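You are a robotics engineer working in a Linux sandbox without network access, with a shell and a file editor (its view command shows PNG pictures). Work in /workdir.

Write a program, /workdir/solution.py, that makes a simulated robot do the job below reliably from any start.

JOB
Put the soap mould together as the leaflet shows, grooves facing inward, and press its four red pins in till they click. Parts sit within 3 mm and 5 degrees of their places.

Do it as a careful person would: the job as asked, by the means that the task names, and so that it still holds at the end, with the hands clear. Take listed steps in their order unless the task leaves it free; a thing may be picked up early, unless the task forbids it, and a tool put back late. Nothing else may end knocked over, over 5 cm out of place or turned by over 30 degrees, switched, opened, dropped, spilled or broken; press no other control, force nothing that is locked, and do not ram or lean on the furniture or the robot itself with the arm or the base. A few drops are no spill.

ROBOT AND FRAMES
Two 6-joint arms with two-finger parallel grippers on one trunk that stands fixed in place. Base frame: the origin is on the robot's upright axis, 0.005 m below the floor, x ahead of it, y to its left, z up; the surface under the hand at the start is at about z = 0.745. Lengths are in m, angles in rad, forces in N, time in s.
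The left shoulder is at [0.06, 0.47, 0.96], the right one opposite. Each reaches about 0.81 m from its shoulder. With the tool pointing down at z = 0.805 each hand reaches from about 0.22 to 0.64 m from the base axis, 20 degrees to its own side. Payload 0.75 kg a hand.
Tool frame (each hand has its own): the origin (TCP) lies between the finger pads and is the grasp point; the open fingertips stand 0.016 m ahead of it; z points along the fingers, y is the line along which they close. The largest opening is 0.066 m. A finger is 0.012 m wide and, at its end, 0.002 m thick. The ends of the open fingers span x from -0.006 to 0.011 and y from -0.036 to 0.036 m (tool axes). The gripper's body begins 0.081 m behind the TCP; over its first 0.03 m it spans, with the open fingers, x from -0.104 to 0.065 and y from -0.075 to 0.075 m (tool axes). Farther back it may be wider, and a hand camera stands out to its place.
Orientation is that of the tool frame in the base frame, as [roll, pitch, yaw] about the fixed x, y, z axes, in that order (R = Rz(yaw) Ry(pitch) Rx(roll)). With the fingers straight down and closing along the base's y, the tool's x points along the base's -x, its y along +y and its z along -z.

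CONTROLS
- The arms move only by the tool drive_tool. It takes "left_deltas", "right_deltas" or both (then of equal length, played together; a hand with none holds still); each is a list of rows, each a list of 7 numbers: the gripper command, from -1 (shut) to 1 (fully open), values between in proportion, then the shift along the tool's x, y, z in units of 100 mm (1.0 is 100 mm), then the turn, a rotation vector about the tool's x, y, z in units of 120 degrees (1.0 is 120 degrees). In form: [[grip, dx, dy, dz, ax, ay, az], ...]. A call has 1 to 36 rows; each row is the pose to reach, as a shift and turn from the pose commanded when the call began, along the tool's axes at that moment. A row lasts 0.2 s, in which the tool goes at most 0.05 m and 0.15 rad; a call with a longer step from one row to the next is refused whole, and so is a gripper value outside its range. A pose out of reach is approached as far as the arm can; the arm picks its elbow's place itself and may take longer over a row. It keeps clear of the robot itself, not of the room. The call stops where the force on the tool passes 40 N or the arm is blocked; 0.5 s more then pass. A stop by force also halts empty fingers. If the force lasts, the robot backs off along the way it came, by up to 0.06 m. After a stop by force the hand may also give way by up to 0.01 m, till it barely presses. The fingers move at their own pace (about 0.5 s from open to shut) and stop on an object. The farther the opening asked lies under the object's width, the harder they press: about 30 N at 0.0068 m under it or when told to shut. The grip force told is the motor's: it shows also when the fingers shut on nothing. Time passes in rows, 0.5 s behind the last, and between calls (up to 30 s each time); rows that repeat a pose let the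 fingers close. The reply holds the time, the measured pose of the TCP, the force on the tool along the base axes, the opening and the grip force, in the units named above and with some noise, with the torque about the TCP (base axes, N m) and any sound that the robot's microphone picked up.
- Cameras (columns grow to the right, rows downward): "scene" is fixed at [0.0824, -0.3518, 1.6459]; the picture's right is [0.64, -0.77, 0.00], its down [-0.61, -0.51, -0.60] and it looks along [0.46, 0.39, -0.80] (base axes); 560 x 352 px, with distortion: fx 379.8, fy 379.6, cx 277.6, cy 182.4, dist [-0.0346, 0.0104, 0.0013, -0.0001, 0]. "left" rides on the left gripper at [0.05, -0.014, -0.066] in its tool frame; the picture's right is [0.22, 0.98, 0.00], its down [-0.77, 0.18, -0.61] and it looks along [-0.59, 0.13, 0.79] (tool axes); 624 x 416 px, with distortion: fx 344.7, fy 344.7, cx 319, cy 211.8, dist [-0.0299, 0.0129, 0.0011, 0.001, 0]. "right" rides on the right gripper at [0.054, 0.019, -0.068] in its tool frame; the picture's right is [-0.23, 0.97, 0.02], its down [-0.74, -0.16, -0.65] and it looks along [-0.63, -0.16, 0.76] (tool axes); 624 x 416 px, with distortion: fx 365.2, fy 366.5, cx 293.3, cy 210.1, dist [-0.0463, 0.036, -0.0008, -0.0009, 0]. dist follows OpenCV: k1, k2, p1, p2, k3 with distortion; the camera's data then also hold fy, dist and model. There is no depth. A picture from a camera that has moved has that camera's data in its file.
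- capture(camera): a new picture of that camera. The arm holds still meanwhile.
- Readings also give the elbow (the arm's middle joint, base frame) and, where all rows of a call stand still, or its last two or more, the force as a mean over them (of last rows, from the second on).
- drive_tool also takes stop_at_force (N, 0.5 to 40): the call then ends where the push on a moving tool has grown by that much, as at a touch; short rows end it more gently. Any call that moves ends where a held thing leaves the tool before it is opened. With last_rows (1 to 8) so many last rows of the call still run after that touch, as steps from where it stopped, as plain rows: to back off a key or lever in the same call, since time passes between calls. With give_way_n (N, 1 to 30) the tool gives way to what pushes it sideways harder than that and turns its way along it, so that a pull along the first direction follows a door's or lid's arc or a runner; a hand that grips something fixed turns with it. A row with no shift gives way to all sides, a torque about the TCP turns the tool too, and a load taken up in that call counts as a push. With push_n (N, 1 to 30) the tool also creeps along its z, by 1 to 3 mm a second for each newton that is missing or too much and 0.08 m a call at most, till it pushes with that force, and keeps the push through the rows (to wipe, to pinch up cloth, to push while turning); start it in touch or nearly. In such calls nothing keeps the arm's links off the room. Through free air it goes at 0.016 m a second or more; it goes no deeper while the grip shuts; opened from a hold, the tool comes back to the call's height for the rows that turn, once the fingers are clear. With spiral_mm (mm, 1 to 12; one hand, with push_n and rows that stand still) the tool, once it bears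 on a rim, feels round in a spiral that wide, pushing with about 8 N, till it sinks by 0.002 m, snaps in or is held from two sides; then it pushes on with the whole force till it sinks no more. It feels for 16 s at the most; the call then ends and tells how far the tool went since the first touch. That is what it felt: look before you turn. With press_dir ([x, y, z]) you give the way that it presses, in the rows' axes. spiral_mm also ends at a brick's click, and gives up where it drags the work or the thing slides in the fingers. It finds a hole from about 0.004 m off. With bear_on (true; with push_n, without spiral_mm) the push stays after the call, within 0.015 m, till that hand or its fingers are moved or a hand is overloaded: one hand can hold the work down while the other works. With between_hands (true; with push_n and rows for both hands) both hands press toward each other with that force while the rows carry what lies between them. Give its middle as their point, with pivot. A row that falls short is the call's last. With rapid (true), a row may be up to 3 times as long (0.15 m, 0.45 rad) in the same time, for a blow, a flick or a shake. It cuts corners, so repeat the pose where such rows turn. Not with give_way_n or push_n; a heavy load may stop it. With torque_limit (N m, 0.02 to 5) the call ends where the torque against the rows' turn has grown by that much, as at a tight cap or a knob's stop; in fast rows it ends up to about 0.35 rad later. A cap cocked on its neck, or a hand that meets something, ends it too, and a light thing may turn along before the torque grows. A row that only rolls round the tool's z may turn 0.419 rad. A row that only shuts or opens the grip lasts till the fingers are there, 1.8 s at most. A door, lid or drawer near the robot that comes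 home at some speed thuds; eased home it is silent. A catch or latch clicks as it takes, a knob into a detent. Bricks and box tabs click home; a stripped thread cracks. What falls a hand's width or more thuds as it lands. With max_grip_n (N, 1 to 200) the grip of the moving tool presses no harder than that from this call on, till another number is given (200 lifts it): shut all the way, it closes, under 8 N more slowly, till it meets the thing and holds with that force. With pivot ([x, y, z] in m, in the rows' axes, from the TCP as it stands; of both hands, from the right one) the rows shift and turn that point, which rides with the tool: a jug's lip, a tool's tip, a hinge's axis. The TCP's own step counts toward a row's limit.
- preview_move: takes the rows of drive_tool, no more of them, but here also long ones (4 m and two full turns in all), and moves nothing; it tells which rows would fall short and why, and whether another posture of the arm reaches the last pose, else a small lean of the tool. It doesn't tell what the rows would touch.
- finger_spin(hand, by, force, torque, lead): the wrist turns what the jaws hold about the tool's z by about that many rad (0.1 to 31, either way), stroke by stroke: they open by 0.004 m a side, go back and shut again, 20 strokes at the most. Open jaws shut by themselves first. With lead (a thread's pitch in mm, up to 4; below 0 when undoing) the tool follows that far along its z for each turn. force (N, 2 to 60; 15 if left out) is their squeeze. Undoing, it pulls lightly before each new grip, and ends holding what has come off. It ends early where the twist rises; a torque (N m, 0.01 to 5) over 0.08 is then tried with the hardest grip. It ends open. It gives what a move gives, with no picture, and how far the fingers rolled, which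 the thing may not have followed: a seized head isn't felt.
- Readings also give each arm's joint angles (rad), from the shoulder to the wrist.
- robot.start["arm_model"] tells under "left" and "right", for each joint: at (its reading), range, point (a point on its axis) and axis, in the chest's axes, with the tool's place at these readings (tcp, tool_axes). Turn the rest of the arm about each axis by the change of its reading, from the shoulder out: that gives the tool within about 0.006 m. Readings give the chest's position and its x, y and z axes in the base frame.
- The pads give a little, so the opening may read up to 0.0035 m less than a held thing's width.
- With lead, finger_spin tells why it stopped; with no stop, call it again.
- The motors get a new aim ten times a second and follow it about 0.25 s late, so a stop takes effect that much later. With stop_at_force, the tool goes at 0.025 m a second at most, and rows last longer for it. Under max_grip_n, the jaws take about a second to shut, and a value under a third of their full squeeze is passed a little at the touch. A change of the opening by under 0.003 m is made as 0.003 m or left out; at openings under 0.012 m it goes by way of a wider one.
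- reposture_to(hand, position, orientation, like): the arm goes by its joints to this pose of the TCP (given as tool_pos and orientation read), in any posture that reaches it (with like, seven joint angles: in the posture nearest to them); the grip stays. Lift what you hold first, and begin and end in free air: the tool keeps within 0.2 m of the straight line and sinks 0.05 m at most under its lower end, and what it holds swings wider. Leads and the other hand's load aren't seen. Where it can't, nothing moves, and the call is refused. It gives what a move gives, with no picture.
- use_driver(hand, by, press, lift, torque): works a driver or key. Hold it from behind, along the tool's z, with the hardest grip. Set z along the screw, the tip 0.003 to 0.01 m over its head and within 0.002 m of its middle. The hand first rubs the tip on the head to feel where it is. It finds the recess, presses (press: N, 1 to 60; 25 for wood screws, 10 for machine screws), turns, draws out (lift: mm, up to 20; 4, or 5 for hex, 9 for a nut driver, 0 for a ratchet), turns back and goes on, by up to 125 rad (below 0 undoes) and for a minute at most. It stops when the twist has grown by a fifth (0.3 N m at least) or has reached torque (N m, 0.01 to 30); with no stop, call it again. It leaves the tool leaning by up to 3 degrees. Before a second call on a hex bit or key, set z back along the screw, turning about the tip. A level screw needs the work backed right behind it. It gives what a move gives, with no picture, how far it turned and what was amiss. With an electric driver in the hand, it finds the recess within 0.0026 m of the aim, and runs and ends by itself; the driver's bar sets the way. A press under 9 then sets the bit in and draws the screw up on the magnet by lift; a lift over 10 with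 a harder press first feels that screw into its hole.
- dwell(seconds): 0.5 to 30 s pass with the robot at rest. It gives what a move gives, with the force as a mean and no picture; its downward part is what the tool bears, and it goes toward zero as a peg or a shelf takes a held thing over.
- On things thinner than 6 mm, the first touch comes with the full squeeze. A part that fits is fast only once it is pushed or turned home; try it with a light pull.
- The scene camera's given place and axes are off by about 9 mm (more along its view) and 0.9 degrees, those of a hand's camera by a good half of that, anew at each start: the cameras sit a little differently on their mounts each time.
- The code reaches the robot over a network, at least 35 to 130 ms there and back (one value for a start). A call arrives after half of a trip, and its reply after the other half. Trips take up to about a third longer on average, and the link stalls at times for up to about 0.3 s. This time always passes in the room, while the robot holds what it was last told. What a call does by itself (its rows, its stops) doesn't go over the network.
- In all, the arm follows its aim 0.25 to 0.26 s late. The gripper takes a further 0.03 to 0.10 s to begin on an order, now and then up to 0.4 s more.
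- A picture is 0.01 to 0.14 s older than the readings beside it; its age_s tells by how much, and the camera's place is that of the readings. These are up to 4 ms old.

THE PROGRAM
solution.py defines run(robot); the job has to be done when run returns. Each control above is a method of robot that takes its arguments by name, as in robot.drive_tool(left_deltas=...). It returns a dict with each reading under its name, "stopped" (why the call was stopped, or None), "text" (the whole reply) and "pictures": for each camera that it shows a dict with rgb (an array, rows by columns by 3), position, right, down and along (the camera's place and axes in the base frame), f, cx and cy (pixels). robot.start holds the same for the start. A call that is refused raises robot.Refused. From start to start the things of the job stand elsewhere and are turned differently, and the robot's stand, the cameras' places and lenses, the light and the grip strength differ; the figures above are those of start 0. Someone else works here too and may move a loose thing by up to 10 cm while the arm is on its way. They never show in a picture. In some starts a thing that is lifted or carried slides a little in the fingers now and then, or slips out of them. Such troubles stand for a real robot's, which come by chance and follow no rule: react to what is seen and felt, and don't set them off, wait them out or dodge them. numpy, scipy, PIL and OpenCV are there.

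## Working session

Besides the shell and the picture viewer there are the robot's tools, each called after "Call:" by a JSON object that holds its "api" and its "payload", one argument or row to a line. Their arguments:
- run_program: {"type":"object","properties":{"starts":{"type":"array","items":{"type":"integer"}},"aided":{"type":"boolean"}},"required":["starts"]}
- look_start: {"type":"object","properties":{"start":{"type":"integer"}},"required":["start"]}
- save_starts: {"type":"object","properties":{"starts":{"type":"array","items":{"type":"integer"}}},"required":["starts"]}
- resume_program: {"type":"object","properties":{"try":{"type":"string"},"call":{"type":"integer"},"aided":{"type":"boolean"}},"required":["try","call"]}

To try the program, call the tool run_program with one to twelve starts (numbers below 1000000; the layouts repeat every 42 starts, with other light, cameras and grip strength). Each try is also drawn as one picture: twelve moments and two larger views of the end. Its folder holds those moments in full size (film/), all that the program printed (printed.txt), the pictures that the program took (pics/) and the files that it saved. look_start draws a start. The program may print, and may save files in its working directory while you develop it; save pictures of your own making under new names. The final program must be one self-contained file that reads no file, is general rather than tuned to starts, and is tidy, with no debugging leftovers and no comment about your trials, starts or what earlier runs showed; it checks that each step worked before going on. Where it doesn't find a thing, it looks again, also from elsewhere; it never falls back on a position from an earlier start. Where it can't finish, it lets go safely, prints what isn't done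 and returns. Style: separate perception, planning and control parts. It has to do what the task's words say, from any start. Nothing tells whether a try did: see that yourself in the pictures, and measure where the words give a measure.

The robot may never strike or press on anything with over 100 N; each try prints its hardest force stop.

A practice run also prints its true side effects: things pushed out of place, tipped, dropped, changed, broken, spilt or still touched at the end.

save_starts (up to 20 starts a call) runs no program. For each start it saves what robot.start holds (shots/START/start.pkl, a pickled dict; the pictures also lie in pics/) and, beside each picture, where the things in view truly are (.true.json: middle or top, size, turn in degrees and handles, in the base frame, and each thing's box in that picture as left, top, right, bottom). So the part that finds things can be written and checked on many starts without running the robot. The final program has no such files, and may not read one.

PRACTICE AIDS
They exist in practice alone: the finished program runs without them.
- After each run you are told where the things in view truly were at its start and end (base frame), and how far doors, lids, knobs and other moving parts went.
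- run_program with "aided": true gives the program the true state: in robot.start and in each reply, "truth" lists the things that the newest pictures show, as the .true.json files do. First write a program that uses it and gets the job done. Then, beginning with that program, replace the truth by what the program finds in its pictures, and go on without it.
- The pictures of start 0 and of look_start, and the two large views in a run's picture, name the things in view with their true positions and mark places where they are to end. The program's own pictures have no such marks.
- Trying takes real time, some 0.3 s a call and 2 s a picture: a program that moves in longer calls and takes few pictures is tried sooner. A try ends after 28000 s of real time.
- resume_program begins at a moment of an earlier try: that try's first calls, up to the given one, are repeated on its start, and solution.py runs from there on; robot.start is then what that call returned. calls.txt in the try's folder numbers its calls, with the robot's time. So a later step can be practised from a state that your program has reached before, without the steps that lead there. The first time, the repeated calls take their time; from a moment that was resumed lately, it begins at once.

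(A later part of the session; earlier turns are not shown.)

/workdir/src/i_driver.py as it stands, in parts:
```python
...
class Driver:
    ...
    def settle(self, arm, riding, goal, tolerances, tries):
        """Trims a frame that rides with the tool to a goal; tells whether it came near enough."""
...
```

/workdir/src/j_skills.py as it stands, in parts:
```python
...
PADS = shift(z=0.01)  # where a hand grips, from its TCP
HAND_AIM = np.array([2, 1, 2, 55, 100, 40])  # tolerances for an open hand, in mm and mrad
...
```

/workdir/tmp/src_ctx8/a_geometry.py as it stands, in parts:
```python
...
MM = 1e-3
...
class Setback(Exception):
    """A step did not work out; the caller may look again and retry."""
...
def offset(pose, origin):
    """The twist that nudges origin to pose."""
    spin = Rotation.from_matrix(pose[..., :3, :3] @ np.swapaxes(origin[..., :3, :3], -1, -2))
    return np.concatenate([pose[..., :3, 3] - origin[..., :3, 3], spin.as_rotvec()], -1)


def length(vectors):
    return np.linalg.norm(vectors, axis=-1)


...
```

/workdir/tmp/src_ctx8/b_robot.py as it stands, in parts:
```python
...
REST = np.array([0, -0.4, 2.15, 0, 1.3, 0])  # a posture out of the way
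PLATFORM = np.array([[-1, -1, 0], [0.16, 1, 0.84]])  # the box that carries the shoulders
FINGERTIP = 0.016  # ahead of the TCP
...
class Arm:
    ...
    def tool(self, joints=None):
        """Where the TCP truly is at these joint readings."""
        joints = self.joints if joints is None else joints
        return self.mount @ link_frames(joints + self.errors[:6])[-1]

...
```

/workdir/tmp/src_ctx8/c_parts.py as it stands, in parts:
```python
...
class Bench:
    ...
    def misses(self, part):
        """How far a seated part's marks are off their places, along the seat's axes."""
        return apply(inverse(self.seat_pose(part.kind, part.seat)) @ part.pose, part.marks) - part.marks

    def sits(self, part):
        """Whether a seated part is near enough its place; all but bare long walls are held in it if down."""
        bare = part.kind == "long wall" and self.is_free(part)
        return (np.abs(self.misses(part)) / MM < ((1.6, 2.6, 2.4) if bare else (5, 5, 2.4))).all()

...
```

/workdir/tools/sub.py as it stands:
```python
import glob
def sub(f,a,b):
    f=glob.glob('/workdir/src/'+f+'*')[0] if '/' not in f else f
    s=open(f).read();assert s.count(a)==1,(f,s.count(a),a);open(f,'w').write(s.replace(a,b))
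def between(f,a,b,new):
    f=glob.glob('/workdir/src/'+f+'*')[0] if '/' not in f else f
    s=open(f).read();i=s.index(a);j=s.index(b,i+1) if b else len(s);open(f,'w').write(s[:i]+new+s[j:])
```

```bash
cd /workdir && cat src/j_skills.py
```

```text
# ==================================================================================================
# Control: looking, picking and handing over
# ==================================================================================================

PADS = shift(z=0.01)  # where a hand grips, from its TCP
HAND_AIM = np.array([2, 1, 2, 55, 100, 40])  # tolerances for an open hand, in mm and mrad


class Skills:
    def __init__(self, driver, bench):
        self.driver, self.bench = driver, bench

    def go(self, arm, posture):
        """Takes an arm to a posture through free air, sending the other one to rest if need be."""
        other = self.bench.other(arm)
        crowded = gap_between(arm.balls(posture, loaded=True), other.balls()) < ELBOW_ROOM
        way = plan_transit(self.bench, arm, posture)
        if (crowded or way is None) and not other.load:
            if (away := plan_transit(self.bench, other, other.rest)) is not None:
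                self.driver.transit(other, away)
                way = plan_transit(self.bench, arm, posture)
        if way is None:
            raise Setback(f"the {arm.side} arm finds no free way")
        self.driver.transit(arm, way)

    def stand_by(self, arm, postures, part=None):
        """Takes the free hand to where it can watch a part while the other arm takes some postures."""
        self.driver.jaws[arm] = arm.opening = FULL_OPENING
        self.go(arm, plan_watch(self.bench, arm, postures, part))

    def look(self, arm, target, distance, earlier=()):
        self.driver.jaws[arm] = arm.opening = FULL_OPENING
        self.go(arm, plan_look(self.bench, arm, target, distance, earlier))
        return self.driver.capture(arm)

    def reach(self, arm, goal, laxity):
        """Takes the open hand straight to a pose, to within some multiple of the usual tolerances."""
        ran, touching = self.driver.glide(arm, goal, stop_at_force=20), self.driver.push[arm] > 5
        if not ran or touching and length(offset(arm.tool(), goal)[:3]) > 0.004:
            raise Setback(f"the {arm.side} hand met something")
        self.driver.hem_in(arm, touching)
        self.driver.settle(arm, PADS, goal @ PADS, laxity * HAND_AIM, tries=3)

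    def rise(self, arm, height=HOVER):
        """Lifts the hand straight up by a height, or as far as the arm reaches."""
        goals = shift(z=np.linspace(0, height, 13)) @ arm.tool()
        self.driver.glide(arm, goals[np.cumprod(within_reach(arm, goals)).sum() - 1])

    def grip(self, arm, part, width):
        self.driver.set_jaws(arm, 0, rows=4)
        note(" grip", arm.opening / MM, width / MM, self.driver.reading[f"{arm.side}_gripper_force"])  #DBG
        if not max(width - 0.0055, EMPTY_OPENING) < arm.opening < width + 0.003:
            self.driver.set_jaws(arm, max(width, arm.opening) + 0.012)
            raise Setback(f"the {arm.side} hand missed the {part.kind}")
        arm.load, arm.hold, arm.failures = part, inverse(arm.tool()) @ part.pose, 0

    def release(self, arm, room):
        arm.load = None
        self.driver.set_jaws(arm, min(arm.opening + room, FULL_OPENING), rows=3)
        self.driver.hem_in(arm, False)

    def pick(self, arm, part, grasp):
        driver, bench = self.driver, self.bench
        variant = pick_variants(part)[0][pick_costs(bench, arm, part, grasp[None]).argmin()]
        overview = self.look(arm, part.middle, 0.15 + 0.3 * part.size[0])
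        if not track_part([overview], bench, part):
            raise Setback(f"the {part.kind} is not where it was")
        self.go(arm, arm.solve(shift(z=HOVER) @ part.pose @ variant @ grasp.poses))
        close_up = driver.capture(arm)
        if not track_part([overview, close_up], bench, part) or belied([close_up], bench, [part]):
            raise Setback(f"the {part.kind} has been moved")
        goal = part.pose @ variant @ grasp.poses
        driver.jaws[arm] = pick_openings(bench, part, goal[None], grasp.widths[None])[0][0]
        goal = shift(z=max(bench.table - lowest_tip(goal, driver.jaws[arm]) - 0.5 * MM, 0)) @ goal
        self.reach(arm, shift(z=0.03) @ goal, 1.2)
        self.reach(arm, goal, 0.8)
        self.grip(arm, part, grasp.widths)
        arm.hold = arm.hold @ variant
        self.rise(arm, HOVER + 0.01)

    def hand_over(self, giver, grasp):
        driver, bench = self.driver, self.bench
        taker, part = bench.other(giver), giver.load
        self.go(giver, giver.solve(plan_meeting(bench, giver, grasp) @ inverse(giver.hold)))
        self.stand_by(taker, [giver.joints])
        views = [driver.capture(taker), driver.capture(giver)]
        find_load(views, bench, giver, carried=True)
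        self.go(taker, taker.solve(part.pose @ grasp.poses @ shift(z=-HOVER)))
        views.append(driver.capture(taker))
        found = find_load(views, bench, giver)
        keep("hold", views, part, bench.parts)  #DBG
        if not found:
            raise Setback(f"the {part.kind} cannot be made out in the {giver.side} hand")
        goal = part.pose @ grasp.poses
        driver.jaws[taker] = grasp.widths + 0.014
        try:
            self.reach(taker, goal @ shift(z=-0.03), 2)
            self.reach(taker, goal, 0.8)
            self.grip(taker, part, grasp.widths)
            self.release(giver, 0.018)
        finally:
            idle = giver if taker.load else taker
            driver.glide(idle, plan_retreat(bench, idle), LOADED_PACE)

    def put_down(self, arm, goal):
        driver, part = self.driver, arm.load
        self.go(arm, arm.solve(shift(z=HOVER + 0.02) @ goal))
        for height in (0.02, *np.arange(0.012, -0.011, -0.003)):
            if not driver.glide(arm, shift(z=height) @ goal) or driver.push[arm] > 3:
                break
        self.release(arm, 0.02)
        part.pose = goal @ arm.hold
        self.rise(arm)

    def press_home(self, pin):
        """Bears down on a pin with the shut fingertips, harder and harder till it clicks."""
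        driver, bench = self.driver, self.bench
        arm, goal = plan_press(bench, pin)
        edge = apply(inverse(goal), pin.top)
        driver.jaws[arm] = 0
        self.go(arm, arm.solve(shift(z=HOVER) @ goal))
        self.stand_by(bench.other(arm), [arm.joints, arm.solve(goal)], pin)
        self.inspect(pin)
        if pin.checked:
            return
        goal = shift(*pin.top - apply(goal, edge)) @ goal
        self.reach(arm, shift(z=0.006) @ goal, 0.7)
        driver.hem_in(arm)
        clicks, force, home = driver.clicks, 2, pin.top[2] - bench.misses(pin)[0, 2]
        point = apply(arm.tool(), edge)
        while driver.clicks == clicks and force < 36 and point[2] > home - 0.004:
            ran = driver.press(arm, point, np.r_[pin.top[:2], point[2] - 0.002], force)
            before, point = point, apply(arm.tool(), edge)
            note(" press", force, driver.push[arm], (point - np.r_[pin.top[:2], home]) / MM, np.array(driver.reading[f"{arm.side}_ft_force"]))  #DBG
            sunk = before[2] - point[2]
            force = max(force + 3 * (sunk < 0.0015) - 3 * (sunk > 0.004), 2) if ran else np.inf
        if driver.clicks > clicks and force < 36:  # the catch takes a little short of home
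            driver.press(arm, point, np.r_[pin.top[:2], point[2] - 0.002], force)
        pin.checked = driver.clicks > clicks or abs(point[2] - home) < 0.0035
        pin.pose = bench.seat_pose("pin", pin.seat) @ shift(z=0 if pin.checked else max(point[2] - home, 0))
        driver.press(arm, point, point + [0, 0, 0.006], -3)
        self.rise(arm)

    def inspect(self, part):
        """Measures where a part that has been let go in the mould has come to rest."""
        bench = self.bench
        views = [self.driver.capture(arm) for arm in bench.arms]
        found = find_seated(views, bench, part)
        keep("placed", views, part, bench.parts)  #DBG
        if found:
            track_mould(views, bench)
            bench.judge(part)
        if not found or part.seat is None:
            raise Setback(f"the {part.kind} does not sit in its place")

    def draw_base(self, arm, tool, hook, distance):
        """Hooks the shut fingers behind the liner and draws the base toward the robot."""
        driver, base = self.driver, self.bench.base
        way, fingers = -base.pose[:3, 1], finger_points(0, np.linspace(FINGERTIP, 0, 17)).reshape(-1, 3)
        low = apply(inverse(base.pose) @ tool, fingers) - hook
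        slack = low[low[:, 2] < LINER[2] * MM, 1].min()
        driver.jaws[arm] = 0
        self.go(arm, arm.solve(shift(z=HOVER) @ tool))
        self.reach(arm, shift(z=0.01) @ tool, 1.5)
        driver.glide(arm, shift(z=-0.004) @ tool)
        for aim in np.arange(0.004, slack + distance + 0.04, 0.004):
            ran = driver.drag(arm, shift(*aim * way) @ shift(z=-0.008) @ tool)
            moved = arm.tool()[:3, 3] - tool[:3, 3]
            note(" drag", aim / MM, moved @ base.pose[:3, :3] / MM, np.array(driver.reading[f"{arm.side}_ft_force"]))  #DBG
            if not ran or moved @ way > slack + distance - 0.003:
                break
        base.pose = drawn(base, hook, moved @ way - slack)
        self.rise(arm)


# ==================================================================================================
# Control: setting a part into its seat while the other hand's camera watches
# ==================================================================================================

OVER, UNDER = 0.0022, 0.0028  # how far over a gate a part is centred, and how far under it is then sent
STEP_DOWN = 0.005  # so little that a part which is caught bears only a few newtons
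FLOOR = (0.0, "base")  # the seat itself, taken as a gate
HEAD_START = 0.005  # by which one end of a bar goes in before the other
SPLAY = 1.3 * MM  # how far out a long wall may stand for a short wall that holds the other one
AIR_AIM = np.array([2, 2, 2, 15, 8, 3.5])  # tolerances for a bar in free air, in mm and mrad
PIN_AIM = np.array([2, 2, 2, 14, 14, 200])
GUIDED_AIM = np.array([0.35, 0.35, 0.9, 40, 25, 10])


class Fitting:
    """One hand's work of setting its load into a seat.

    The part is turned only in free air; among the other parts it is guided by pure shifts.
    """

    def __init__(self, skills, arm, index):
        self.skills, self.driver, self.bench = skills, skills.driver, skills.bench
        self.arm, self.part, self.index = arm, arm.load, index
        self.gates = GATES[self.part.kind]
        self.catches = dict.fromkeys([*self.gates, FLOOR], 0)  # how often it was caught at each
        self.seen = False  # whether the part has been made out since it was carried
        self.choose_variant(0)
        self.aim_at(self.gates[0])

    def choose_variant(self, reluctance):
        arm, variants = self.arm, seat_variants(self.part)[0]
        costs = place_costs(self.bench, arm, self.part, self.index, grasp_of(arm), 0.03)[:, 0]
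        costs += reluctance * travel(arm.joints, arm.solve(self.seat @ variants @ inverse(arm.hold)))
        if not np.isfinite(costs.min()):
            raise Setback(f"the {self.part.kind} has slid too far in the fingers")
        self.variant = variants[costs.argmin()]

    def aim_at(self, gate):
        """Aims at a gate: clear of the liner, and elsewhere a little otherwise after each catch."""
        count = self.catches[gate]
        spiral = 0.15 * count * np.array([np.cos(2.4 * count), np.sin(2.4 * count)])
        self.aside = MM * np.array([0, -0.7 - 0.5 * min(count, 4)] if gate[1] == "base" else spiral)
        self.gate, self.level = gate, gate[0] * MM * self.part.scale

    @property
    def seat(self):
        return self.bench.seat_pose(self.part.kind, self.index)

    def goal(self, height, tilt=0.0):
        """Where the part should be with its lower end at a height over the gate."""
        height += self.level + abs(tilt) * CORNER_Y * MM
        berth = self.bench.berth(self.part.kind, self.index, self.gate)
        return berth @ shift(*self.aside, height) @ turn("y", tilt) @ self.variant

    def leads(self):
        """The part's points that are to pass the gate, and their ways to where they are to pass it."""
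        passing = self.seat @ shift(*self.aside, self.level) @ self.variant
        proper, actual = self.bench.crossings(self.part.kind, self.index, self.gate)
        points = apply(self.part.pose @ inverse(passing), proper)
        return points, actual - points

    def heights(self):
        return -self.leads()[1][:, 2]

    def pending(self):
        """Which of these points are not through: still over the gate, or gone down beside it."""
        astray = np.abs(self.leads()[1] @ self.seat[:3, :2]) / MM
        return (self.heights() > -1.2 * MM) | (astray > (8, 2.5 if "divider" in self.part.kind else 8)).any(1)

    def sides(self):
        """Toward which end of the seat each of these points lies."""
        return np.sign(apply(inverse(self.seat), self.leads()[0])[:, 0])

    def splay(self):
        """How far the parts at the gate stand outward of their places."""
        proper, actual = self.bench.crossings(self.part.kind, self.index, self.gate)
        return ((actual - proper) * unit(proper - proper.mean(0))).sum(1)

    def watch(self):
        """Measures the part and the mould anew; tells whether the part was made out."""
        views = [self.driver.capture(arm) for arm in self.bench.arms]
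        found = find_load(views, self.bench, self.arm, carried=not self.seen)
        self.seen |= found
        keep("watch", views, self.part, self.bench.parts)  #DBG
        track_mould(views, self.bench, self.arm if found else None)
        note(" AT", self.level / MM, -self.leads()[1] @ self.seat[:3, :3] / MM, "push", self.driver.push[self.arm], "" if found else "BLIND")  #DBG
        keep("watch", views, self.part, self.bench.parts)  #DBG
        return found

    def approach(self):
        arm, watcher = self.arm, self.bench.other(self.arm)
        heights = OVER, -self.level, HOVER + 0.015 - self.level
        postures = [arm.solve(self.goal(height) @ inverse(arm.hold)) for height in heights]
        self.skills.go(arm, postures[-1])
        self.skills.stand_by(watcher, postures)
        self.watch()
        self.choose_variant(1.0)

    def slant(self):
        """The tilt that sends one end ahead: that farther from the hand, or one that is to hook a wall."""
        if self.part.kind in ("pin", "long wall"):
            return 0.0
        side = -np.copysign(1, (self.variant @ inverse(self.arm.hold) @ PADS)[0, 3])
        if self.part.kind == "short wall" and self.splay().max() > 0.8 * SPLAY:
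            side = self.sides()[self.splay().argmax()]
        return side * HEAD_START / length(np.subtract(*self.leads()[0]))

    def line_up(self):
        """Turns the part to suit its seat while it sinks through free air, the joints' play taken up."""
        arm, driver = self.arm, self.driver
        driver.hem_in(arm, False)
        for laxity in (1, 1.3, 1.8):
            tilt, tolerances = self.slant(), laxity * (PIN_AIM if self.part.kind == "pin" else AIR_AIM)
            for height in (0.036, 0.024):
                driver.glide(arm, self.goal(height, tilt) @ inverse(arm.hold))
            if not self.watch():
                raise Setback(f"the {self.part.kind} cannot be made out in the {arm.side} hand")
            for height in np.linspace(self.heights().min() - 0.003, 0.008, 5):
                if driver.settle(arm, arm.hold, self.goal(height, self.slant()), tolerances, tries=1):
                    return

    def guide(self, height, leading=slice(None), force=2, trims=4):
        """Shifts the part till its leading points are a height over the gate, or under it, or it bears."""
        def wanted():
            ways = self.leads()[1][leading]
            return np.r_[ways.mean(0)[:2], height + (ways[:, 2].min() if height < 0 else ways[:, 2].max())]

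        for extra in range(-int(abs(wanted()[2]) / STEP_DOWN), trims + 1):
            point, way, extra = self.leads()[0][leading].mean(0), wanted(), max(extra, 0)
            centred = length(way[:2]) < (0.4 + 0.06 * extra) * MM
            if way[2] > -1 * MM if height < 0 else centred and abs(way[2]) < 1.5 * MM:
                break
            way[2] = np.clip(way[2] - 0.6 * MM * extra * (height < 0), -STEP_DOWN, 2 * STEP_DOWN)
            self.driver.hem_in(self.arm, self.gate != self.gates[0] or self.heights().min() + way[2] < 1.5 * MM)
            self.driver.trim(self.arm, point, np.r_[way, 0, 0, 0], gauge(self.seat, GUIDED_AIM), may_turn=False)
            note("  guide", height / MM, -self.leads()[1] @ self.seat[:3, :3] / MM, self.driver.push[self.arm])  #DBG
            lag = self.leads()[0][leading, 2].mean() - point[2] - way[2]
            if lag > 1.5 * MM and self.driver.push[self.arm] > force:
                break

    def thread(self, gate):
        """Takes the part through a gate, its lower end first; tells whether the way down is open."""
        first, at_liner = gate == self.gates[0], gate[1] == "base"
        self.aim_at(gate)
        for _ in range(4):
            pending, heights, excess = self.pending(), self.heights(), 0
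            if not pending.any():
                break
            leading = pending & ((heights < heights[pending].min() + 0.0025) | at_liner)
            if self.part.kind == "short wall" and gate[0] == LAP and not pending.all():
                excess = max(self.splay()[leading][0] - SPLAY, 0)  # the hooked wall stops at the liner
                self.aside[0] -= self.sides()[leading][0] * excess
            if not 0.8 * MM < heights[leading].min() < 0.006:
                self.guide(0.005, leading, trims=0)
                self.watch()
            self.guide(OVER, leading, trims=7)
            if excess > 1 * MM:
                return False
            self.guide(-UNDER, leading, force=2 if first and pending.all() else 3.5)
            self.watch()
            if self.pending()[leading].any():
                note("CAUGHT", self.part.kind, self.index, self.gate[0], leading, self.pending())  #DBG
                self.catches[gate] += 1
                if first and self.pending().all() or abs(self.part.pose[2, 0]) > 0.07:
                    return False
            self.aim_at(gate)
        note("THROUGH", self.part.kind, self.index, self.gate[0], self.pending(), "attempt", self.catches[gate])  #DBG
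        return not self.pending().any() or at_liner and not first

    def go_in(self):
        for _ in range(7):
            self.line_up()
            if all(self.thread(gate) for gate in self.gates):
                return
            self.aim_at(self.gates[0])
            self.guide(0.005, trims=0)
        raise Setback(f"the {self.part.kind} does not go in")

    def set_down(self):
        if self.part.kind == "pin":  # it would jam if it were held all the way
            return self.guide(0.012 - self.level)
        self.aim_at(FLOOR)
        if self.part.kind != "long wall":
            self.aside = np.zeros(2)
            return self.guide(-0.1 * MM, force=5)
        for inward in (0.15 * MM, 0.8 * MM):  # till an end lies against the liner
            self.aside = np.array([0, inward])
            self.guide(0)
            self.watch()
            gaps = self.leads()[1] @ self.seat[:3, 1] - inward
            if gaps.min() < 0 or gaps.max() < 0.8 * MM:
                break

    def let_go(self):
        part = self.part
        self.skills.release(self.arm, 0.026 if part.kind == "long wall" else 0.014)
        part.pose, part.seat = part.pose @ inverse(self.variant), self.index
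        self.skills.rise(self.arm)

    def perform(self):
        self.approach()
        checkpoint(self.skills.job, "over")  #DBG
        try:
            self.go_in()
            self.set_down()
        except Setback:
            self.aim_at(self.gates[0])
            if not self.pending().any():  # to lift it now could carry other parts along
                self.let_go()
            raise
        self.let_go()
        if self.part.kind != "pin":
            self.driver.set_jaws(self.arm, FULL_OPENING, rows=1)
            self.skills.inspect(self.part)
```

```bash
cd /workdir && cat src/k_job.py
```

```text
# ==================================================================================================
# The job
# ==================================================================================================

NOMINAL_TABLE = 0.745
MOST_STEPS, MOST_SETBACKS = 150, 8  # in all, and in a row
MOST_SETBACKS = 4  #DBG
SURVEYS = (((0.28, 0.02), (0.34, 0.24), (0.56, 0.22), (0.47, 0.35), (0.6, 0.44), (0.38, 0.46)),
           ((0.36, 0.08), (0.22, 0.16), (0.26, 0.38), (0.5, 0.56), (0.7, 0.5), (0.68, 0.3), (0.45, 0.2)))


class Job:
    def __init__(self, robot):
        self.driver = Driver(robot)
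        self.bench = Bench(self.driver.arms, NOMINAL_TABLE)
        self.skills = Skills(self.driver, self.bench)
        self.skills.job = self  #DBG
        self.router = None
        self.agenda = [self.get_bearings, self.take_stock, self.draw_base_near]  # to do before going on
        self.reviewed = False  # whether the mould has been looked over since it was last touched

    def locate_base(self):
        bench, views = self.bench, [self.driver.capture()]
        for arm in bench.arms:
            self.skills.go(arm, arm.rest)
        base = None if bench.setbacks else find_base(views + [self.driver.capture()], bench.table)
        for x, y in np.roll([(0.46, 0.06), (0.46, -0.06), (0.46, 0.2), (0.46, -0.2), (0.36, 0.01)],
                            -bench.setbacks, 0):
            if base is None:
                arm = bench.arms[int(y < 0)]
                base = find_base([self.skills.look(arm, np.array([x, y, bench.table]), 0.42)], bench.table)
                self.skills.go(arm, arm.rest)
        if base is None:
            raise Setback("the mould's base is not to be seen")
        bench.base = base

    def get_bearings(self):
        """Finds the base, and calibrates both arms on it."""
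        bench, views = self.bench, []
        for arm in bench.arms:
            arm.set_errors(0 * arm.errors)
        self.locate_base()
        for arm in bench.arms:
            for posture in plan_calibration(bench, arm, 11):
                self.skills.go(arm, posture)
                views.append(self.driver.capture(arm))
            self.skills.go(arm, arm.rest)
        views = calibrate(bench.arms, bench.base, views)
        if min(sum(view.arm is arm for view in views) for arm in bench.arms) < 8 - bench.setbacks:
            raise Setback("the pictures of the base disagree")
        bench.table, bench.home = bench.base.pose[2, 3], bench.base.pose
        bench.parts = [bench.base, find_leaflet(views + [self.driver.capture()], bench)]

    def look_at_mould(self, count=2):
        """Finds the mould anew in at least so many views, and gives them."""
        bench, views = self.bench, []
        for distance, arm in itertools.product((0.3, 0.36, 0.44), bench.arms):
            if not arm.load:
                views.append(self.skills.look(arm, bench.base.middle, distance, views))
                if len(views) >= count and find_mould(views, bench):
                    return views
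        raise Setback("the mould is not to be found")

    def take_stock(self, views=()):
        """Looks over the table for the loose things, and again from elsewhere if any are lacking."""
        bench, views = self.bench, list(views)
        for targets in SURVEYS:
            for arm, sign in zip(bench.arms, (1, -1)):
                for target in np.c_[np.multiply(targets, [1, sign]), [bench.table] * len(targets)]:
                    if bench.outline is None or bench.inset(target) > -0.03:
                        views.append(self.skills.look(arm, target, 0.35))
                self.skills.go(arm, arm.rest)
            keep("stock", views, bench)  #DBG
            bench.outline = find_outline(views, bench.table)
            bench.fence = find_fence(bench.outline)
            find_stock(views, bench)
            note("STOCK", len(bench.parts), [kind for kind in SEATS if lacking(bench, kind)])  #DBG
            sure = all(part.quality > GOOD for part in bench.loose)
            if sure and not any(lacking(bench, kind) for kind in (*SEATS, "block")):
                break

    def draw_base_near(self):
        for _ in range(3):
            if plan := plan_draw(self.bench):
                self.skills.draw_base(*plan)
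                self.look_at_mould()

    def review(self):
        views = self.look_at_mould(4)
        keep("review", views, self.bench)  #DBG
        review_mould(views, self.bench)
        self.reviewed = True

    def recover(self):
        """Gets the hands clear after a setback, and looks at things anew."""
        bench = self.bench
        self.get_clear()
        views = self.look_at_mould()
        if any(arm.load for arm in bench.arms):
            review_mould(views, bench)
        else:
            self.take_stock(views)

    def get_clear(self):
        bench = self.bench
        for arm in bench.arms:
            if arm.load and arm.opening < EMPTY_OPENING:
                bench.parts.remove(arm.load)
                arm.load = None
        for arm in bench.arms:
            if bench.clearance(*arm.balls(loaded=True)) < ELBOW_ROOM / 2:
                self.skills.rise(arm)

    def advance(self):
        """Takes the next step toward filling one of the seats whose turn it is."""
        bench, skills, self.reviewed = self.bench, self.skills, False
        kinds, indices = zip(*bench.due_seats)
        for arm in bench.arms:
            if arm.load and arm.load.kind != kinds[0]:
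                return skills.put_down(arm, plan_lay_aside(bench, arm))
        for part in bench.mould[1:]:
            if not part.checked and not any(arm.load for arm in bench.arms):
                return skills.press_home(part)
        if not self.router or self.router.sample.kind != kinds[0]:
            self.router = Router(bench, kinds[0])
        step = self.router.next_step(indices)
        note("ROUTE", harness.rdesc(step))  #DBG
        if step.action == "pick":
            skills.pick(step.arm, step.part, step.target)
        elif step.action == "hand over":
            skills.hand_over(step.arm, step.target)
        elif step.action == "put down":
            skills.put_down(step.arm, step.target)
        else:
            Fitting(skills, step.arm, step.target).perform()

    def work(self):
        bench, fewest = self.bench, len(self.bench.open_seats)
        for _ in range(MOST_STEPS):
            if bench.setbacks >= MOST_SETBACKS or self.reviewed and not bench.open_seats:
                break
            try:
                if self.agenda:
                    self.agenda[0]()
                    self.agenda.pop(0)
                elif bench.open_seats:
                    self.advance()
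                else:
                    self.review()
                checkpoint(self, f"step{14 - len(bench.open_seats)}")  #DBG
            except Setback as setback:
                print(f"Setback: {setback}.")
                note("SETBACK", setback)  #DBG
                bench.setbacks += 1
                for arm in bench.arms:
                    arm.failures += 1
                if bench.parts and self.recover not in self.agenda:
                    self.agenda.insert(0, self.recover)
                checkpoint(self, "setback")  #DBG
            if len(bench.open_seats) < fewest:
                bench.setbacks, fewest = 0, len(bench.open_seats)
        self.finish()

    def finish(self):
        """Lays down what is still held, takes the hands away and tells how the job stands."""
        bench = self.bench
        with suppress(Setback):
            self.get_clear()
        for arm in bench.arms:
            with suppress(Setback):
                if arm.load:
                    self.skills.put_down(arm, plan_lay_aside(bench, arm))
            with suppress(Setback):
                self.skills.go(arm, arm.rest)
        undone = [kind for kind, _ in bench.open_seats]
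        undone += [part.kind for part in bench.parts if part.checked and not bench.sits(part)]
        for kind in SEATS:
            if kind in undone:
                print(f"Not done: {undone.count(kind)} of the {kind}s are not in place.")
        if not undone:
            print("The mould is put together and its pins are pressed home.")
        note("FINISH", undone)  #DBG


def run(robot):
    Job(robot).work()
```

```bash
cd /workdir && cat > tmp/e.py <<'EOF'
exec(open('tools/sub.py').read())
sub('b_', "[0.16, 1, 0.84]])  # the box that carries the shoulders", "[0.183, 1, 0.826]])  # kept free round the robot's body")
sub('c_', """        return (np.abs(self.misses(part)) / MM < ((1.6, 2.6, 2.4) if bare else (5, 5, 2.4))).all()""",
"""        limits = (5, 5, 2.4) if not bare else (2.2, 3.6, 2.4) if part.checked else (1.6, 2.6, 2.4)
        return (np.abs(self.misses(part)) / MM < limits).all()""")
sub('j_', """        self.driver.settle(arm, PADS, goal @ PADS, laxity * HAND_AIM, tries=3)
""", """        self.driver.settle(arm, PADS, goal @ PADS, laxity * HAND_AIM, tries=3)
        if length(offset(arm.tool() @ PADS, goal @ PADS)[:3]) > 0.008:
            raise Setback(f"the {arm.side} hand fell short")
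""")
EOF
python tmp/e.py && python tools/build.py && rm -f runs/02[0-3]*/k_*.pkl; df -h . | tail -1
```

```text
{}
2791 lines
/dev/vda        252G   25G   58G  30% /
```

Call:
{"api": "run_program", "payload": {
  "starts": [4,9,13,1,3,11,15,17],
  "aided": true
}}

```text
start 4: the program ran to its end; ended at 1383 s after 1087 calls; force stops 0; side effects: none; picture: runs/028_start4/film.png
truly, at the start (base frame, m): long mould wall middle [0.487, 0.187, 0.764], turned -14.0 degrees; short mould wall middle [0.556, 0.275, 0.764], turned -16.0 degrees; long mould wall middle [0.536, 0.244, 0.764], turned 165.0 degrees; short mould wall middle [0.526, 0.41, 0.764], turned 106.0 degrees; long divider middle [0.522, -0.264, 0.77], turned 2.0 degrees; long divider middle [0.523, -0.292, 0.77], turned -178.0 degrees; short divider middle [0.524, -0.32, 0.77], turned -178.0 degrees; short divider middle [0.525, -0.348, 0.77], turned -178.0 degrees; short divider middle [0.526, -0.376, 0.77], turned -178.0 degrees; short divider middle [0.527, -0.405, 0.77], turned -178.0 degrees; locking pin middle [0.378, 0.099, 0.751], turned -159.0 degrees; locking pin middle [0.319, -0.062, 0.751], turned 4.0 degrees; locking pin middle [0.301, -0.146, 0.751], turned -149.0 degrees; locking pin middle [0.348, -0.224, 0.751], turned -66.0 degrees; pin block middle [0.329, 0.031, 0.759], turned -94.0 degrees; divider holder middle [0.525, -0.334, 0.753], turned -88.0 degrees
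truly, at the end (base frame, m): long mould wall middle [0.421, -0.005, 0.781], turned -99.0 degrees; short mould wall middle [0.517, 0.094, 0.781], turned 172.0 degrees; long mould wall middle [0.581, -0.029, 0.781], turned 81.0 degrees; short mould wall middle [0.484, -0.128, 0.781], turned -8.0 degrees; long divider middle [0.526, -0.021, 0.783], turned 81.0 degrees; long divider middle [0.477, -0.013, 0.783], turned -99.0 degrees; short divider middle [0.498, -0.038, 0.783], turned 172.0 degrees; short divider middle [0.491, -0.08, 0.783], turned -8.0 degrees; short divider middle [0.511, 0.046, 0.783], turned 172.0 degrees; short divider middle [0.504, 0.004, 0.783], turned 172.0 degrees; locking pin middle [0.597, 0.082, 0.786], turned 115.0 degrees; locking pin middle [0.404, -0.115, 0.785], turned 129.0 degrees; locking pin middle [0.437, 0.106, 0.785], turned -147.0 degrees; locking pin middle [0.564, -0.14, 0.785], turned -109.0 degrees; divider holder middle [0.525, -0.334, 0.753], turned -88.0 degrees
The mould is put together and its pins are pressed home.

start 9: the program ran to its end; ended at 1613 s after 1338 calls; force stops 0; side effects: none; picture: runs/028_start9/film.png
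truly, at the start (base frame, m): long mould wall middle [0.493, 0.2, 0.769], turned -2.0 degrees; short mould wall middle [0.421, 0.311, 0.769], turned 2.0 degrees; long mould wall middle [0.489, 0.236, 0.769], turned -3.0 degrees; short mould wall middle [0.608, 0.439, 0.769], turned -113.0 degrees; long divider middle [0.516, -0.257, 0.775], turned -164.0 degrees; long divider middle [0.524, -0.284, 0.775], turned -164.0 degrees; short divider middle [0.531, -0.311, 0.775], turned 15.0 degrees; short divider middle [0.539, -0.338, 0.775], turned -164.0 degrees; short divider middle [0.546, -0.365, 0.775], turned -164.0 degrees; short divider middle [0.554, -0.392, 0.775], turned 16.0 degrees; locking pin middle [0.313, 0.02, 0.756], turned 136.0 degrees; locking pin middle [0.321, 0.179, 0.756], turned 105.0 degrees; locking pin middle [0.369, 0.084, 0.756], turned 165.0 degrees; locking pin middle [0.333, -0.133, 0.756], turned -76.0 degrees; pin block middle [0.347, -0.02, 0.765], turned -88.0 degrees; mould base middle [0.534, -0.02, 0.76], turned -100.0 degrees
truly, at the end (base frame, m): long mould wall middle [0.455, -0.007, 0.786], turned -100.0 degrees; short mould wall middle [0.553, 0.09, 0.786], turned 171.0 degrees; long mould wall middle [0.613, -0.033, 0.786], turned 80.0 degrees; short mould wall middle [0.516, -0.129, 0.786], turned -9.0 degrees; long divider middle [0.559, -0.024, 0.788], turned -100.0 degrees; long divider middle [0.51, -0.016, 0.788], turned -100.0 degrees; short divider middle [0.538, 0.001, 0.788], turned 171.0 degrees; short divider middle [0.545, 0.042, 0.788], turned -9.0 degrees; short divider middle [0.531, -0.041, 0.788], turned 171.0 degrees; short divider middle [0.524, -0.082, 0.788], turned -9.0 degrees; locking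 pin middle [0.436, -0.116, 0.79], turned -60.0 degrees; locking pin middle [0.631, 0.077, 0.791], turned 116.0 degrees; locking pin middle [0.594, -0.142, 0.79], turned -119.0 degrees; locking pin middle [0.473, 0.103, 0.79], turned -156.0 degrees; divider holder middle [0.534, -0.324, 0.758], turned -74.0 degrees
The mould is put together and its pins are pressed home.

start 13: the program ran to its end; ended at 1915 s after 1584 calls; force stops 0; side effects: none; picture: runs/028_start13/film.png
truly, at the start (base frame, m): long mould wall middle [0.548, 0.304, 0.762], turned -2.0 degrees; short mould wall middle [0.53, 0.254, 0.762], turned -1.0 degrees; long mould wall middle [0.536, 0.196, 0.762], turned 0.0 degrees; short mould wall middle [0.489, 0.395, 0.762], turned 154.0 degrees; long divider middle [0.46, -0.259, 0.768], turned -168.0 degrees; long divider middle [0.466, -0.288, 0.768], turned -168.0 degrees; short divider middle [0.472, -0.317, 0.768], turned -168.0 degrees; short divider middle [0.478, -0.346, 0.768], turned -168.0 degrees; short divider middle [0.484, -0.375, 0.768], turned -168.0 degrees; short divider middle [0.49, -0.405, 0.768], turned -168.0 degrees; locking pin middle [0.361, 0.203, 0.747], turned -152.0 degrees; locking pin middle [0.363, -0.191, 0.747], turned 142.0 degrees; locking pin middle [0.335, 0.116, 0.747], turned 118.0 degrees; locking pin middle [0.311, -0.031, 0.747], turned 154.0 degrees; pin block middle [0.35, 0.012, 0.757], turned -92.0 degrees; mould base middle [0.535, -0.006, 0.751], turned -101.0 degrees
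truly, at the end (base frame, m): long mould wall middle [0.619, -0.023, 0.779], turned 79.0 degrees; short mould wall middle [0.513, -0.123, 0.779], turned -11.0 degrees; long mould wall middle [0.451, 0.009, 0.779], turned -101.0 degrees; short mould wall middle [0.557, 0.109, 0.779], turned 169.0 degrees; long divider middle [0.509, -0.002, 0.782], turned 79.0 degrees; long divider middle [0.561, -0.012, 0.782], turned 79.0 degrees; short divider middle [0.548, 0.059, 0.782], turned 169.0 degrees; short divider middle [0.523, -0.073, 0.782], turned -11.0 degrees; short divider middle [0.531, -0.029, 0.782], turned -11.0 degrees; short divider middle [0.54, 0.015, 0.782], turned 169.0 degrees; locking pin middle [0.64, 0.093, 0.784], turned 115.0 degrees; locking pin middle [0.596, -0.139, 0.784], turned -135.0 degrees; locking pin middle [0.428, -0.108, 0.784], turned 84.0 degrees; locking pin middle [0.472, 0.125, 0.784], turned 14.0 degrees; divider holder middle [0.475, -0.331, 0.75], turned -78.0 degrees
Setback: the long divider does not sit in its place.
Setback: there is no way to put in a long divider.
Setback: there is no way to put in a long divider.
Setback: the short divider does not go in.
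The mould is put together and its pins are pressed home.

start 1: the program ran to its end; ended at 1518 s after 1186 calls; force stops 0; side effects: none; picture: runs/028_start1/film.png
truly, at the start (base frame, m): long mould wall middle [0.505, 0.208, 0.758], turned -15.0 degrees; short mould wall middle [0.614, 0.272, 0.758], turned -8.0 degrees; long mould wall middle [0.537, 0.251, 0.758], turned -9.0 degrees; short mould wall middle [0.688, 0.397, 0.758], turned 97.0 degrees; long divider middle [0.504, -0.226, 0.764], turned -157.0 degrees; long divider middle [0.515, -0.252, 0.764], turned -157.0 degrees; short divider middle [0.526, -0.278, 0.764], turned -157.0 degrees; short divider middle [0.537, -0.304, 0.764], turned -157.0 degrees; short divider middle [0.549, -0.33, 0.764], turned -157.0 degrees; short divider middle [0.56, -0.356, 0.764], turned -157.0 degrees; locking pin middle [0.534, 0.355, 0.745], turned -13.0 degrees; locking pin middle [0.359, -0.139, 0.745], turned -168.0 degrees; locking pin middle [0.365, 0.128, 0.745], turned -149.0 degrees; locking pin middle [0.383, -0.221, 0.745], turned 139.0 degrees; pin block middle [0.368, 0.006, 0.753], turned -106.0 degrees; divider holder middle [0.532, -0.291, 0.747], turned -67.0 degrees
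truly, at the end (base frame, m): long mould wall middle [0.601, -0.021, 0.775], turned 83.0 degrees; short mould wall middle [0.507, -0.123, 0.775], turned -7.0 degrees; long mould wall middle [0.44, -0.002, 0.775], turned -97.0 degrees; short mould wall middle [0.535, 0.099, 0.775], turned 173.0 degrees; long divider middle [0.546, -0.014, 0.777], turned -97.0 degrees; long divider middle [0.497, -0.009, 0.777], turned -97.0 degrees; short divider middle [0.529, 0.051, 0.777], turned 173.0 degrees; short divider middle [0.519, -0.033, 0.777], turned 173.0 degrees; short divider middle [0.513, -0.075, 0.777], turned 173.0 degrees; short divider middle [0.524, 0.009, 0.777], turned -7.0 degrees; locking pin middle [0.426, -0.113, 0.78], turned -86.0 degrees; locking pin middle [0.615, 0.09, 0.779], turned 116.0 degrees; locking pin middle [0.587, -0.132, 0.779], turned -100.0 degrees; divider holder middle [0.532, -0.292, 0.747], turned -66.0 degrees
The mould is put together and its pins are pressed home.

start 3: the program ran to its end; ended at 1236 s after 999 calls; force stops 0; side effects: none; picture: runs/028_start3/film.png
truly, at the start (base frame, m): long mould wall middle [0.557, 0.395, 0.766], turned 19.0 degrees; short mould wall middle [0.418, 0.311, 0.766], turned 14.0 degrees; long mould wall middle [0.521, 0.269, 0.766], turned 9.0 degrees; short mould wall middle [0.487, 0.466, 0.766], turned 6.0 degrees; long divider middle [0.563, -0.203, 0.772], turned -166.0 degrees; long divider middle [0.57, -0.231, 0.772], turned -166.0 degrees; short divider middle [0.577, -0.259, 0.772], turned -166.0 degrees; short divider middle [0.584, -0.288, 0.772], turned -166.0 degrees; short divider middle [0.591, -0.316, 0.772], turned -166.0 degrees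; short divider middle [0.598, -0.344, 0.772], turned -166.0 degrees; locking pin middle [0.356, 0.192, 0.752], turned 93.0 degrees; locking pin middle [0.387, 0.224, 0.752], turned 53.0 degrees; locking pin middle [0.407, -0.258, 0.752], turned -147.0 degrees; locking pin middle [0.405, -0.089, 0.752], turned 94.0 degrees; pin block middle [0.363, -0.016, 0.761], turned -80.0 degrees; divider holder middle [0.581, -0.273, 0.754], turned -76.0 degrees
truly, at the end (base frame, m): long mould wall middle [0.458, -0.017, 0.783], turned -72.0 degrees; short mould wall middle [0.573, -0.102, 0.783], turned 18.0 degrees; long mould wall middle [0.617, 0.034, 0.783], turned 108.0 degrees; short mould wall middle [0.503, 0.118, 0.783], turned -162.0 degrees; long divider middle [0.514, -0.001, 0.786], turned -73.0 degrees; long divider middle [0.562, 0.015, 0.786], turned -72.0 degrees; short divider middle [0.577, -0.259, 0.772], turned -166.0 degrees; short divider middle [0.584, -0.287, 0.772], turned -166.0 degrees; short divider middle [0.591, -0.316, 0.772], turned -166.0 degrees; short divider middle [0.597, -0.344, 0.772], turned -166.0 degrees; locking pin middle [0.582, 0.144, 0.788], turned 118.0 degrees; locking pin middle [0.423, 0.093, 0.788], turned 50.0 degrees; locking pin middle [0.652, -0.076, 0.788], turned -104.0 degrees; locking pin middle [0.493, -0.127, 0.788], turned -71.0 degrees; divider holder middle [0.581, -0.273, 0.754], turned -76.0 degrees
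Setback: the left hand fell short.
Setback: the left hand fell short.
Setback: the left hand fell short.
Setback: the long divider does not sit in its place.
Not done: 1 of the long dividers are not in place.
Not done: 4 of the short dividers are not in place.

start 11: the program ran to its end; ended at 1551 s after 1292 calls; force stops 0; side effects: none; picture: runs/028_start11/film.png
truly, at the start (base frame, m): long mould wall middle [0.479, 0.363, 0.761], turned 1.0 degrees; short mould wall middle [0.43, 0.2, 0.761], turned -171.0 degrees; long mould wall middle [0.566, 0.457, 0.761], turned -176.0 degrees; short mould wall middle [0.486, 0.275, 0.761], turned 5.0 degrees; long divider middle [0.509, -0.2, 0.767], turned -167.0 degrees; long divider middle [0.515, -0.228, 0.767], turned -167.0 degrees; short divider middle [0.522, -0.256, 0.767], turned -167.0 degrees; short divider middle [0.528, -0.284, 0.767], turned -167.0 degrees; short divider middle [0.534, -0.311, 0.767], turned 13.0 degrees; short divider middle [0.54, -0.339, 0.767], turned -167.0 degrees; locking pin middle [0.367, 0.109, 0.747], turned -133.0 degrees; locking pin middle [0.334, -0.133, 0.747], turned 154.0 degrees; locking pin middle [0.312, -0.222, 0.747], turned 153.0 degrees; locking pin middle [0.37, -0.278, 0.747], turned 105.0 degrees; pin block middle [0.321, 0.012, 0.756], turned -89.0 degrees; mould base middle [0.544, 0.019, 0.751], turned -92.0 degrees
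truly, at the end (base frame, m): long mould wall middle [0.596, 0.035, 0.778], turned 97.0 degrees; short mould wall middle [0.529, -0.088, 0.778], turned 8.0 degrees; long mould wall middle [0.433, 0.013, 0.778], turned -83.0 degrees; short mould wall middle [0.5, 0.136, 0.778], turned -172.0 degrees; long divider middle [0.54, 0.028, 0.781], turned -83.0 degrees; long divider middle [0.49, 0.021, 0.781], turned -83.0 degrees; short divider middle [0.523, -0.039, 0.781], turned -172.0 degrees; short divider middle [0.506, 0.088, 0.781], turned 8.0 degrees; short divider middle [0.512, 0.045, 0.781], turned -172.0 degrees; short divider middle [0.518, 0.003, 0.781], turned -172.0 degrees; locking pin middle [0.58, 0.147, 0.783], turned 102.0 degrees; locking pin middle [0.418, 0.126, 0.783], turned -109.0 degrees; locking pin middle [0.61, -0.077, 0.783], turned -159.0 degrees; locking pin middle [0.448, -0.099, 0.783], turned -173.0 degrees; divider holder middle [0.525, -0.272, 0.75], turned -77.0 degrees
Setback: the right arm cannot reach that far.
The mould is put together and its pins are pressed home.

start 15: the program ran to its end; ended at 1424 s after 1188 calls; force stops 0; side effects: none; picture: runs/028_start15/film.png
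truly, at the start (base frame, m): long mould wall middle [0.442, 0.136, 0.757], turned -12.0 degrees; short mould wall middle [0.439, 0.254, 0.757], turned -179.0 degrees; long mould wall middle [0.659, 0.182, 0.757], turned -14.0 degrees; short mould wall middle [0.612, 0.276, 0.757], turned -10.0 degrees; long divider middle [0.379, -0.3, 0.763], turned -162.0 degrees; long divider middle [0.388, -0.326, 0.763], turned -162.0 degrees; short divider middle [0.396, -0.353, 0.763], turned -162.0 degrees; short divider middle [0.405, -0.38, 0.763], turned -162.0 degrees; short divider middle [0.414, -0.407, 0.763], turned 18.0 degrees; short divider middle [0.423, -0.434, 0.763], turned -162.0 degrees; locking pin middle [0.255, 0.066, 0.744], turned 127.0 degrees; locking pin middle [0.428, 0.201, 0.744], turned -128.0 degrees; locking pin middle [0.225, -0.271, 0.744], turned -158.0 degrees; locking pin middle [0.298, 0.119, 0.744], turned -81.0 degrees; divider holder middle [0.401, -0.367, 0.746], turned -72.0 degrees; pin block middle [0.27, -0.011, 0.754], turned -104.0 degrees
truly, at the end (base frame, m): long mould wall middle [0.51, -0.069, 0.774], turned 76.0 degrees; short mould wall middle [0.457, 0.058, 0.774], turned 167.0 degrees; long mould wall middle [0.352, -0.032, 0.774], turned -104.0 degrees; short mould wall middle [0.404, -0.159, 0.774], turned -13.0 degrees; long divider middle [0.455, -0.056, 0.777], turned 76.0 degrees; long divider middle [0.407, -0.045, 0.777], turned -104.0 degrees; short divider middle [0.426, -0.071, 0.777], turned -13.0 degrees; short divider middle [0.436, -0.03, 0.777], turned -13.0 degrees; short divider middle [0.416, -0.112, 0.777], turned -13.0 degrees; short divider middle [0.447, 0.011, 0.777], turned -13.0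 degrees; locking pin middle [0.325, -0.14, 0.779], turned -108.0 degrees; locking pin middle [0.535, 0.039, 0.779], turned 115.0 degrees; locking pin middle [0.378, 0.078, 0.779], turned -138.0 degrees; locking pin middle [0.482, -0.178, 0.779], turned 80.0 degrees; divider holder middle [0.401, -0.367, 0.746], turned -72.0 degrees
Setback: the left hand met something.
The mould is put together and its pins are pressed home.

start 17: the program ran to its end; ended at 1318 s after 1039 calls; force stops 0; side effects: none; picture: runs/028_start17/film.png
truly, at the start (base frame, m): long mould wall middle [0.439, 0.421, 0.752], turned -2.0 degrees; short mould wall middle [0.393, 0.224, 0.752], turned 12.0 degrees; long mould wall middle [0.385, 0.282, 0.752], turned 10.0 degrees; short mould wall middle [0.367, 0.339, 0.752], turned 5.0 degrees; long divider middle [0.511, -0.203, 0.758], turned -146.0 degrees; long divider middle [0.514, -0.235, 0.758], turned 33.0 degrees; short divider middle [0.543, -0.25, 0.758], turned -146.0 degrees; short divider middle [0.559, -0.273, 0.758], turned -146.0 degrees; short divider middle [0.575, -0.297, 0.758], turned -146.0 degrees; short divider middle [0.591, -0.321, 0.758], turned -146.0 degrees; locking pin middle [0.271, 0.146, 0.738], turned 106.0 degrees; locking pin middle [0.333, -0.189, 0.738], turned -176.0 degrees; locking pin middle [0.294, -0.116, 0.738], turned 168.0 degrees; locking pin middle [0.476, 0.191, 0.738], turned -84.0 degrees; pin block middle [0.302, -0.001, 0.747], turned -78.0 degrees; mould base middle [0.459, 0.015, 0.742], turned -80.0 degrees
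truly, at the end (base frame, m): long mould wall middle [0.378, 0.0, 0.769], turned -80.0 degrees; short mould wall middle [0.478, -0.097, 0.769], turned 10.0 degrees; long mould wall middle [0.539, 0.029, 0.769], turned 100.0 degrees; short mould wall middle [0.44, 0.126, 0.769], turned -170.0 degrees; long divider middle [0.484, 0.019, 0.771], turned -80.0 degrees; long divider middle [0.435, 0.01, 0.771], turned 100.0 degrees; short divider middle [0.463, -0.006, 0.771], turned -170.0 degrees; short divider middle [0.471, -0.048, 0.771], turned -170.0 degrees; short divider middle [0.455, 0.036, 0.771], turned -170.0 degrees; short divider middle [0.449, 0.077, 0.771], turned 10.0 degrees; locking pin middle [0.558, -0.082, 0.773], turned 51.0 degrees; locking pin middle [0.397, -0.11, 0.773], turned -77.0 degrees; locking pin middle [0.359, 0.112, 0.773], turned -161.0 degrees; locking pin middle [0.519, 0.14, 0.773], turned 127.0 degrees; divider holder middle [0.551, -0.262, 0.74], turned -56.0 degrees
Setback: the long divider does not sit in its place.
The mould is put together and its pins are pressed home.
```

```bash
cd /workdir && cat tools/n.sh && for s in 3 13 17 11 15; do echo == $s; grep -n "SETBACK" runs/028_start$s/notes.txt | cut -c1-150; done; ls runs/028_start3 | grep -v "^k_" | head -80 | tr '\n' ' '
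```

```text
#!/bin/bash
# n.sh run from to [pattern]
awk -v a=$2 -v b=$3 '$1>=a && $1<=b' runs/$1/notes.txt | grep -E "${4:- AT |CAUGHT|THROUGH|feel|SETBACK|press|TEXT}" | sed -E 's/^ *([0-9]+) +[0-9.]+ +/\1 /; s/([0-9]\.[0-9]{2})[0-9]/\1/g' | cut -c1-${W:-170}
== 3
1250: 868 1019.7 SETBACK the left hand fell short
1287: 885 1056.8 SETBACK the left hand fell short
1324: 902 1098.9 SETBACK the left hand fell short
1472: 997 1227.3 SETBACK the long divider does not sit in its place
== 13
1311: 895 1078.0 SETBACK the long divider does not sit in its place
1370: 949 1166.0 SETBACK there is no way to put in a long divider
1427:1003 1278.1 SETBACK there is no way to put in a long divider
1915:1293 1604.9 SETBACK the short divider does not go in
== 17
880: 645  863.9 SETBACK the long divider does not sit in its place
== 11
1288: 894 1108.5 SETBACK the right arm cannot reach that far
== 15
824: 624  789.3 SETBACK the left hand met something
calls.txt ck_0053_step0.pkl ck_0103_step0.pkl ck_0113_step0.pkl ck_0123_step0.pkl ck_0132_step0.pkl ck_0136_over.pkl ck_0169_step1.pkl ck_0177_step1.pkl ck_0182_over.pkl ck_0222_step2.pkl ck_0233_step2.pkl ck_0237_over.pkl ck_0314_step3.pkl ck_0323_step3.pkl ck_0335_step3.pkl ck_0339_over.pkl ck_0444_step4.pkl ck_0452_step4.pkl ck_0456_over.pkl ck_0481_step4.pkl ck_0506_step5.pkl ck_0517_step5.pkl ck_0521_over.pkl ck_0573_step5.pkl ck_0593_step6.pkl ck_0604_step6.pkl ck_0608_over.pkl ck_0632_step6.pkl ck_0657_step7.pkl ck_0665_step7.pkl ck_0669_over.pkl ck_0691_step7.pkl ck_0711_step8.pkl ck_0721_step8.pkl ck_0732_step8.pkl ck_0736_over.pkl ck_0846_step9.pkl ck_0855_step9.pkl ck_0868_setback.pkl ck_0872_step9.pkl ck_0885_setback.pkl ck_0889_step9.pkl ck_0902_setback.pkl ck_0906_step8.pkl ck_0916_step8.pkl ck_0920_step9.pkl ck_0931_step9.pkl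 ck_0947_step9.pkl ck_0951_over.pkl ck_0997_setback.pkl film film.png notes.txt pics printed.txt rec.pkl solution.py 
```

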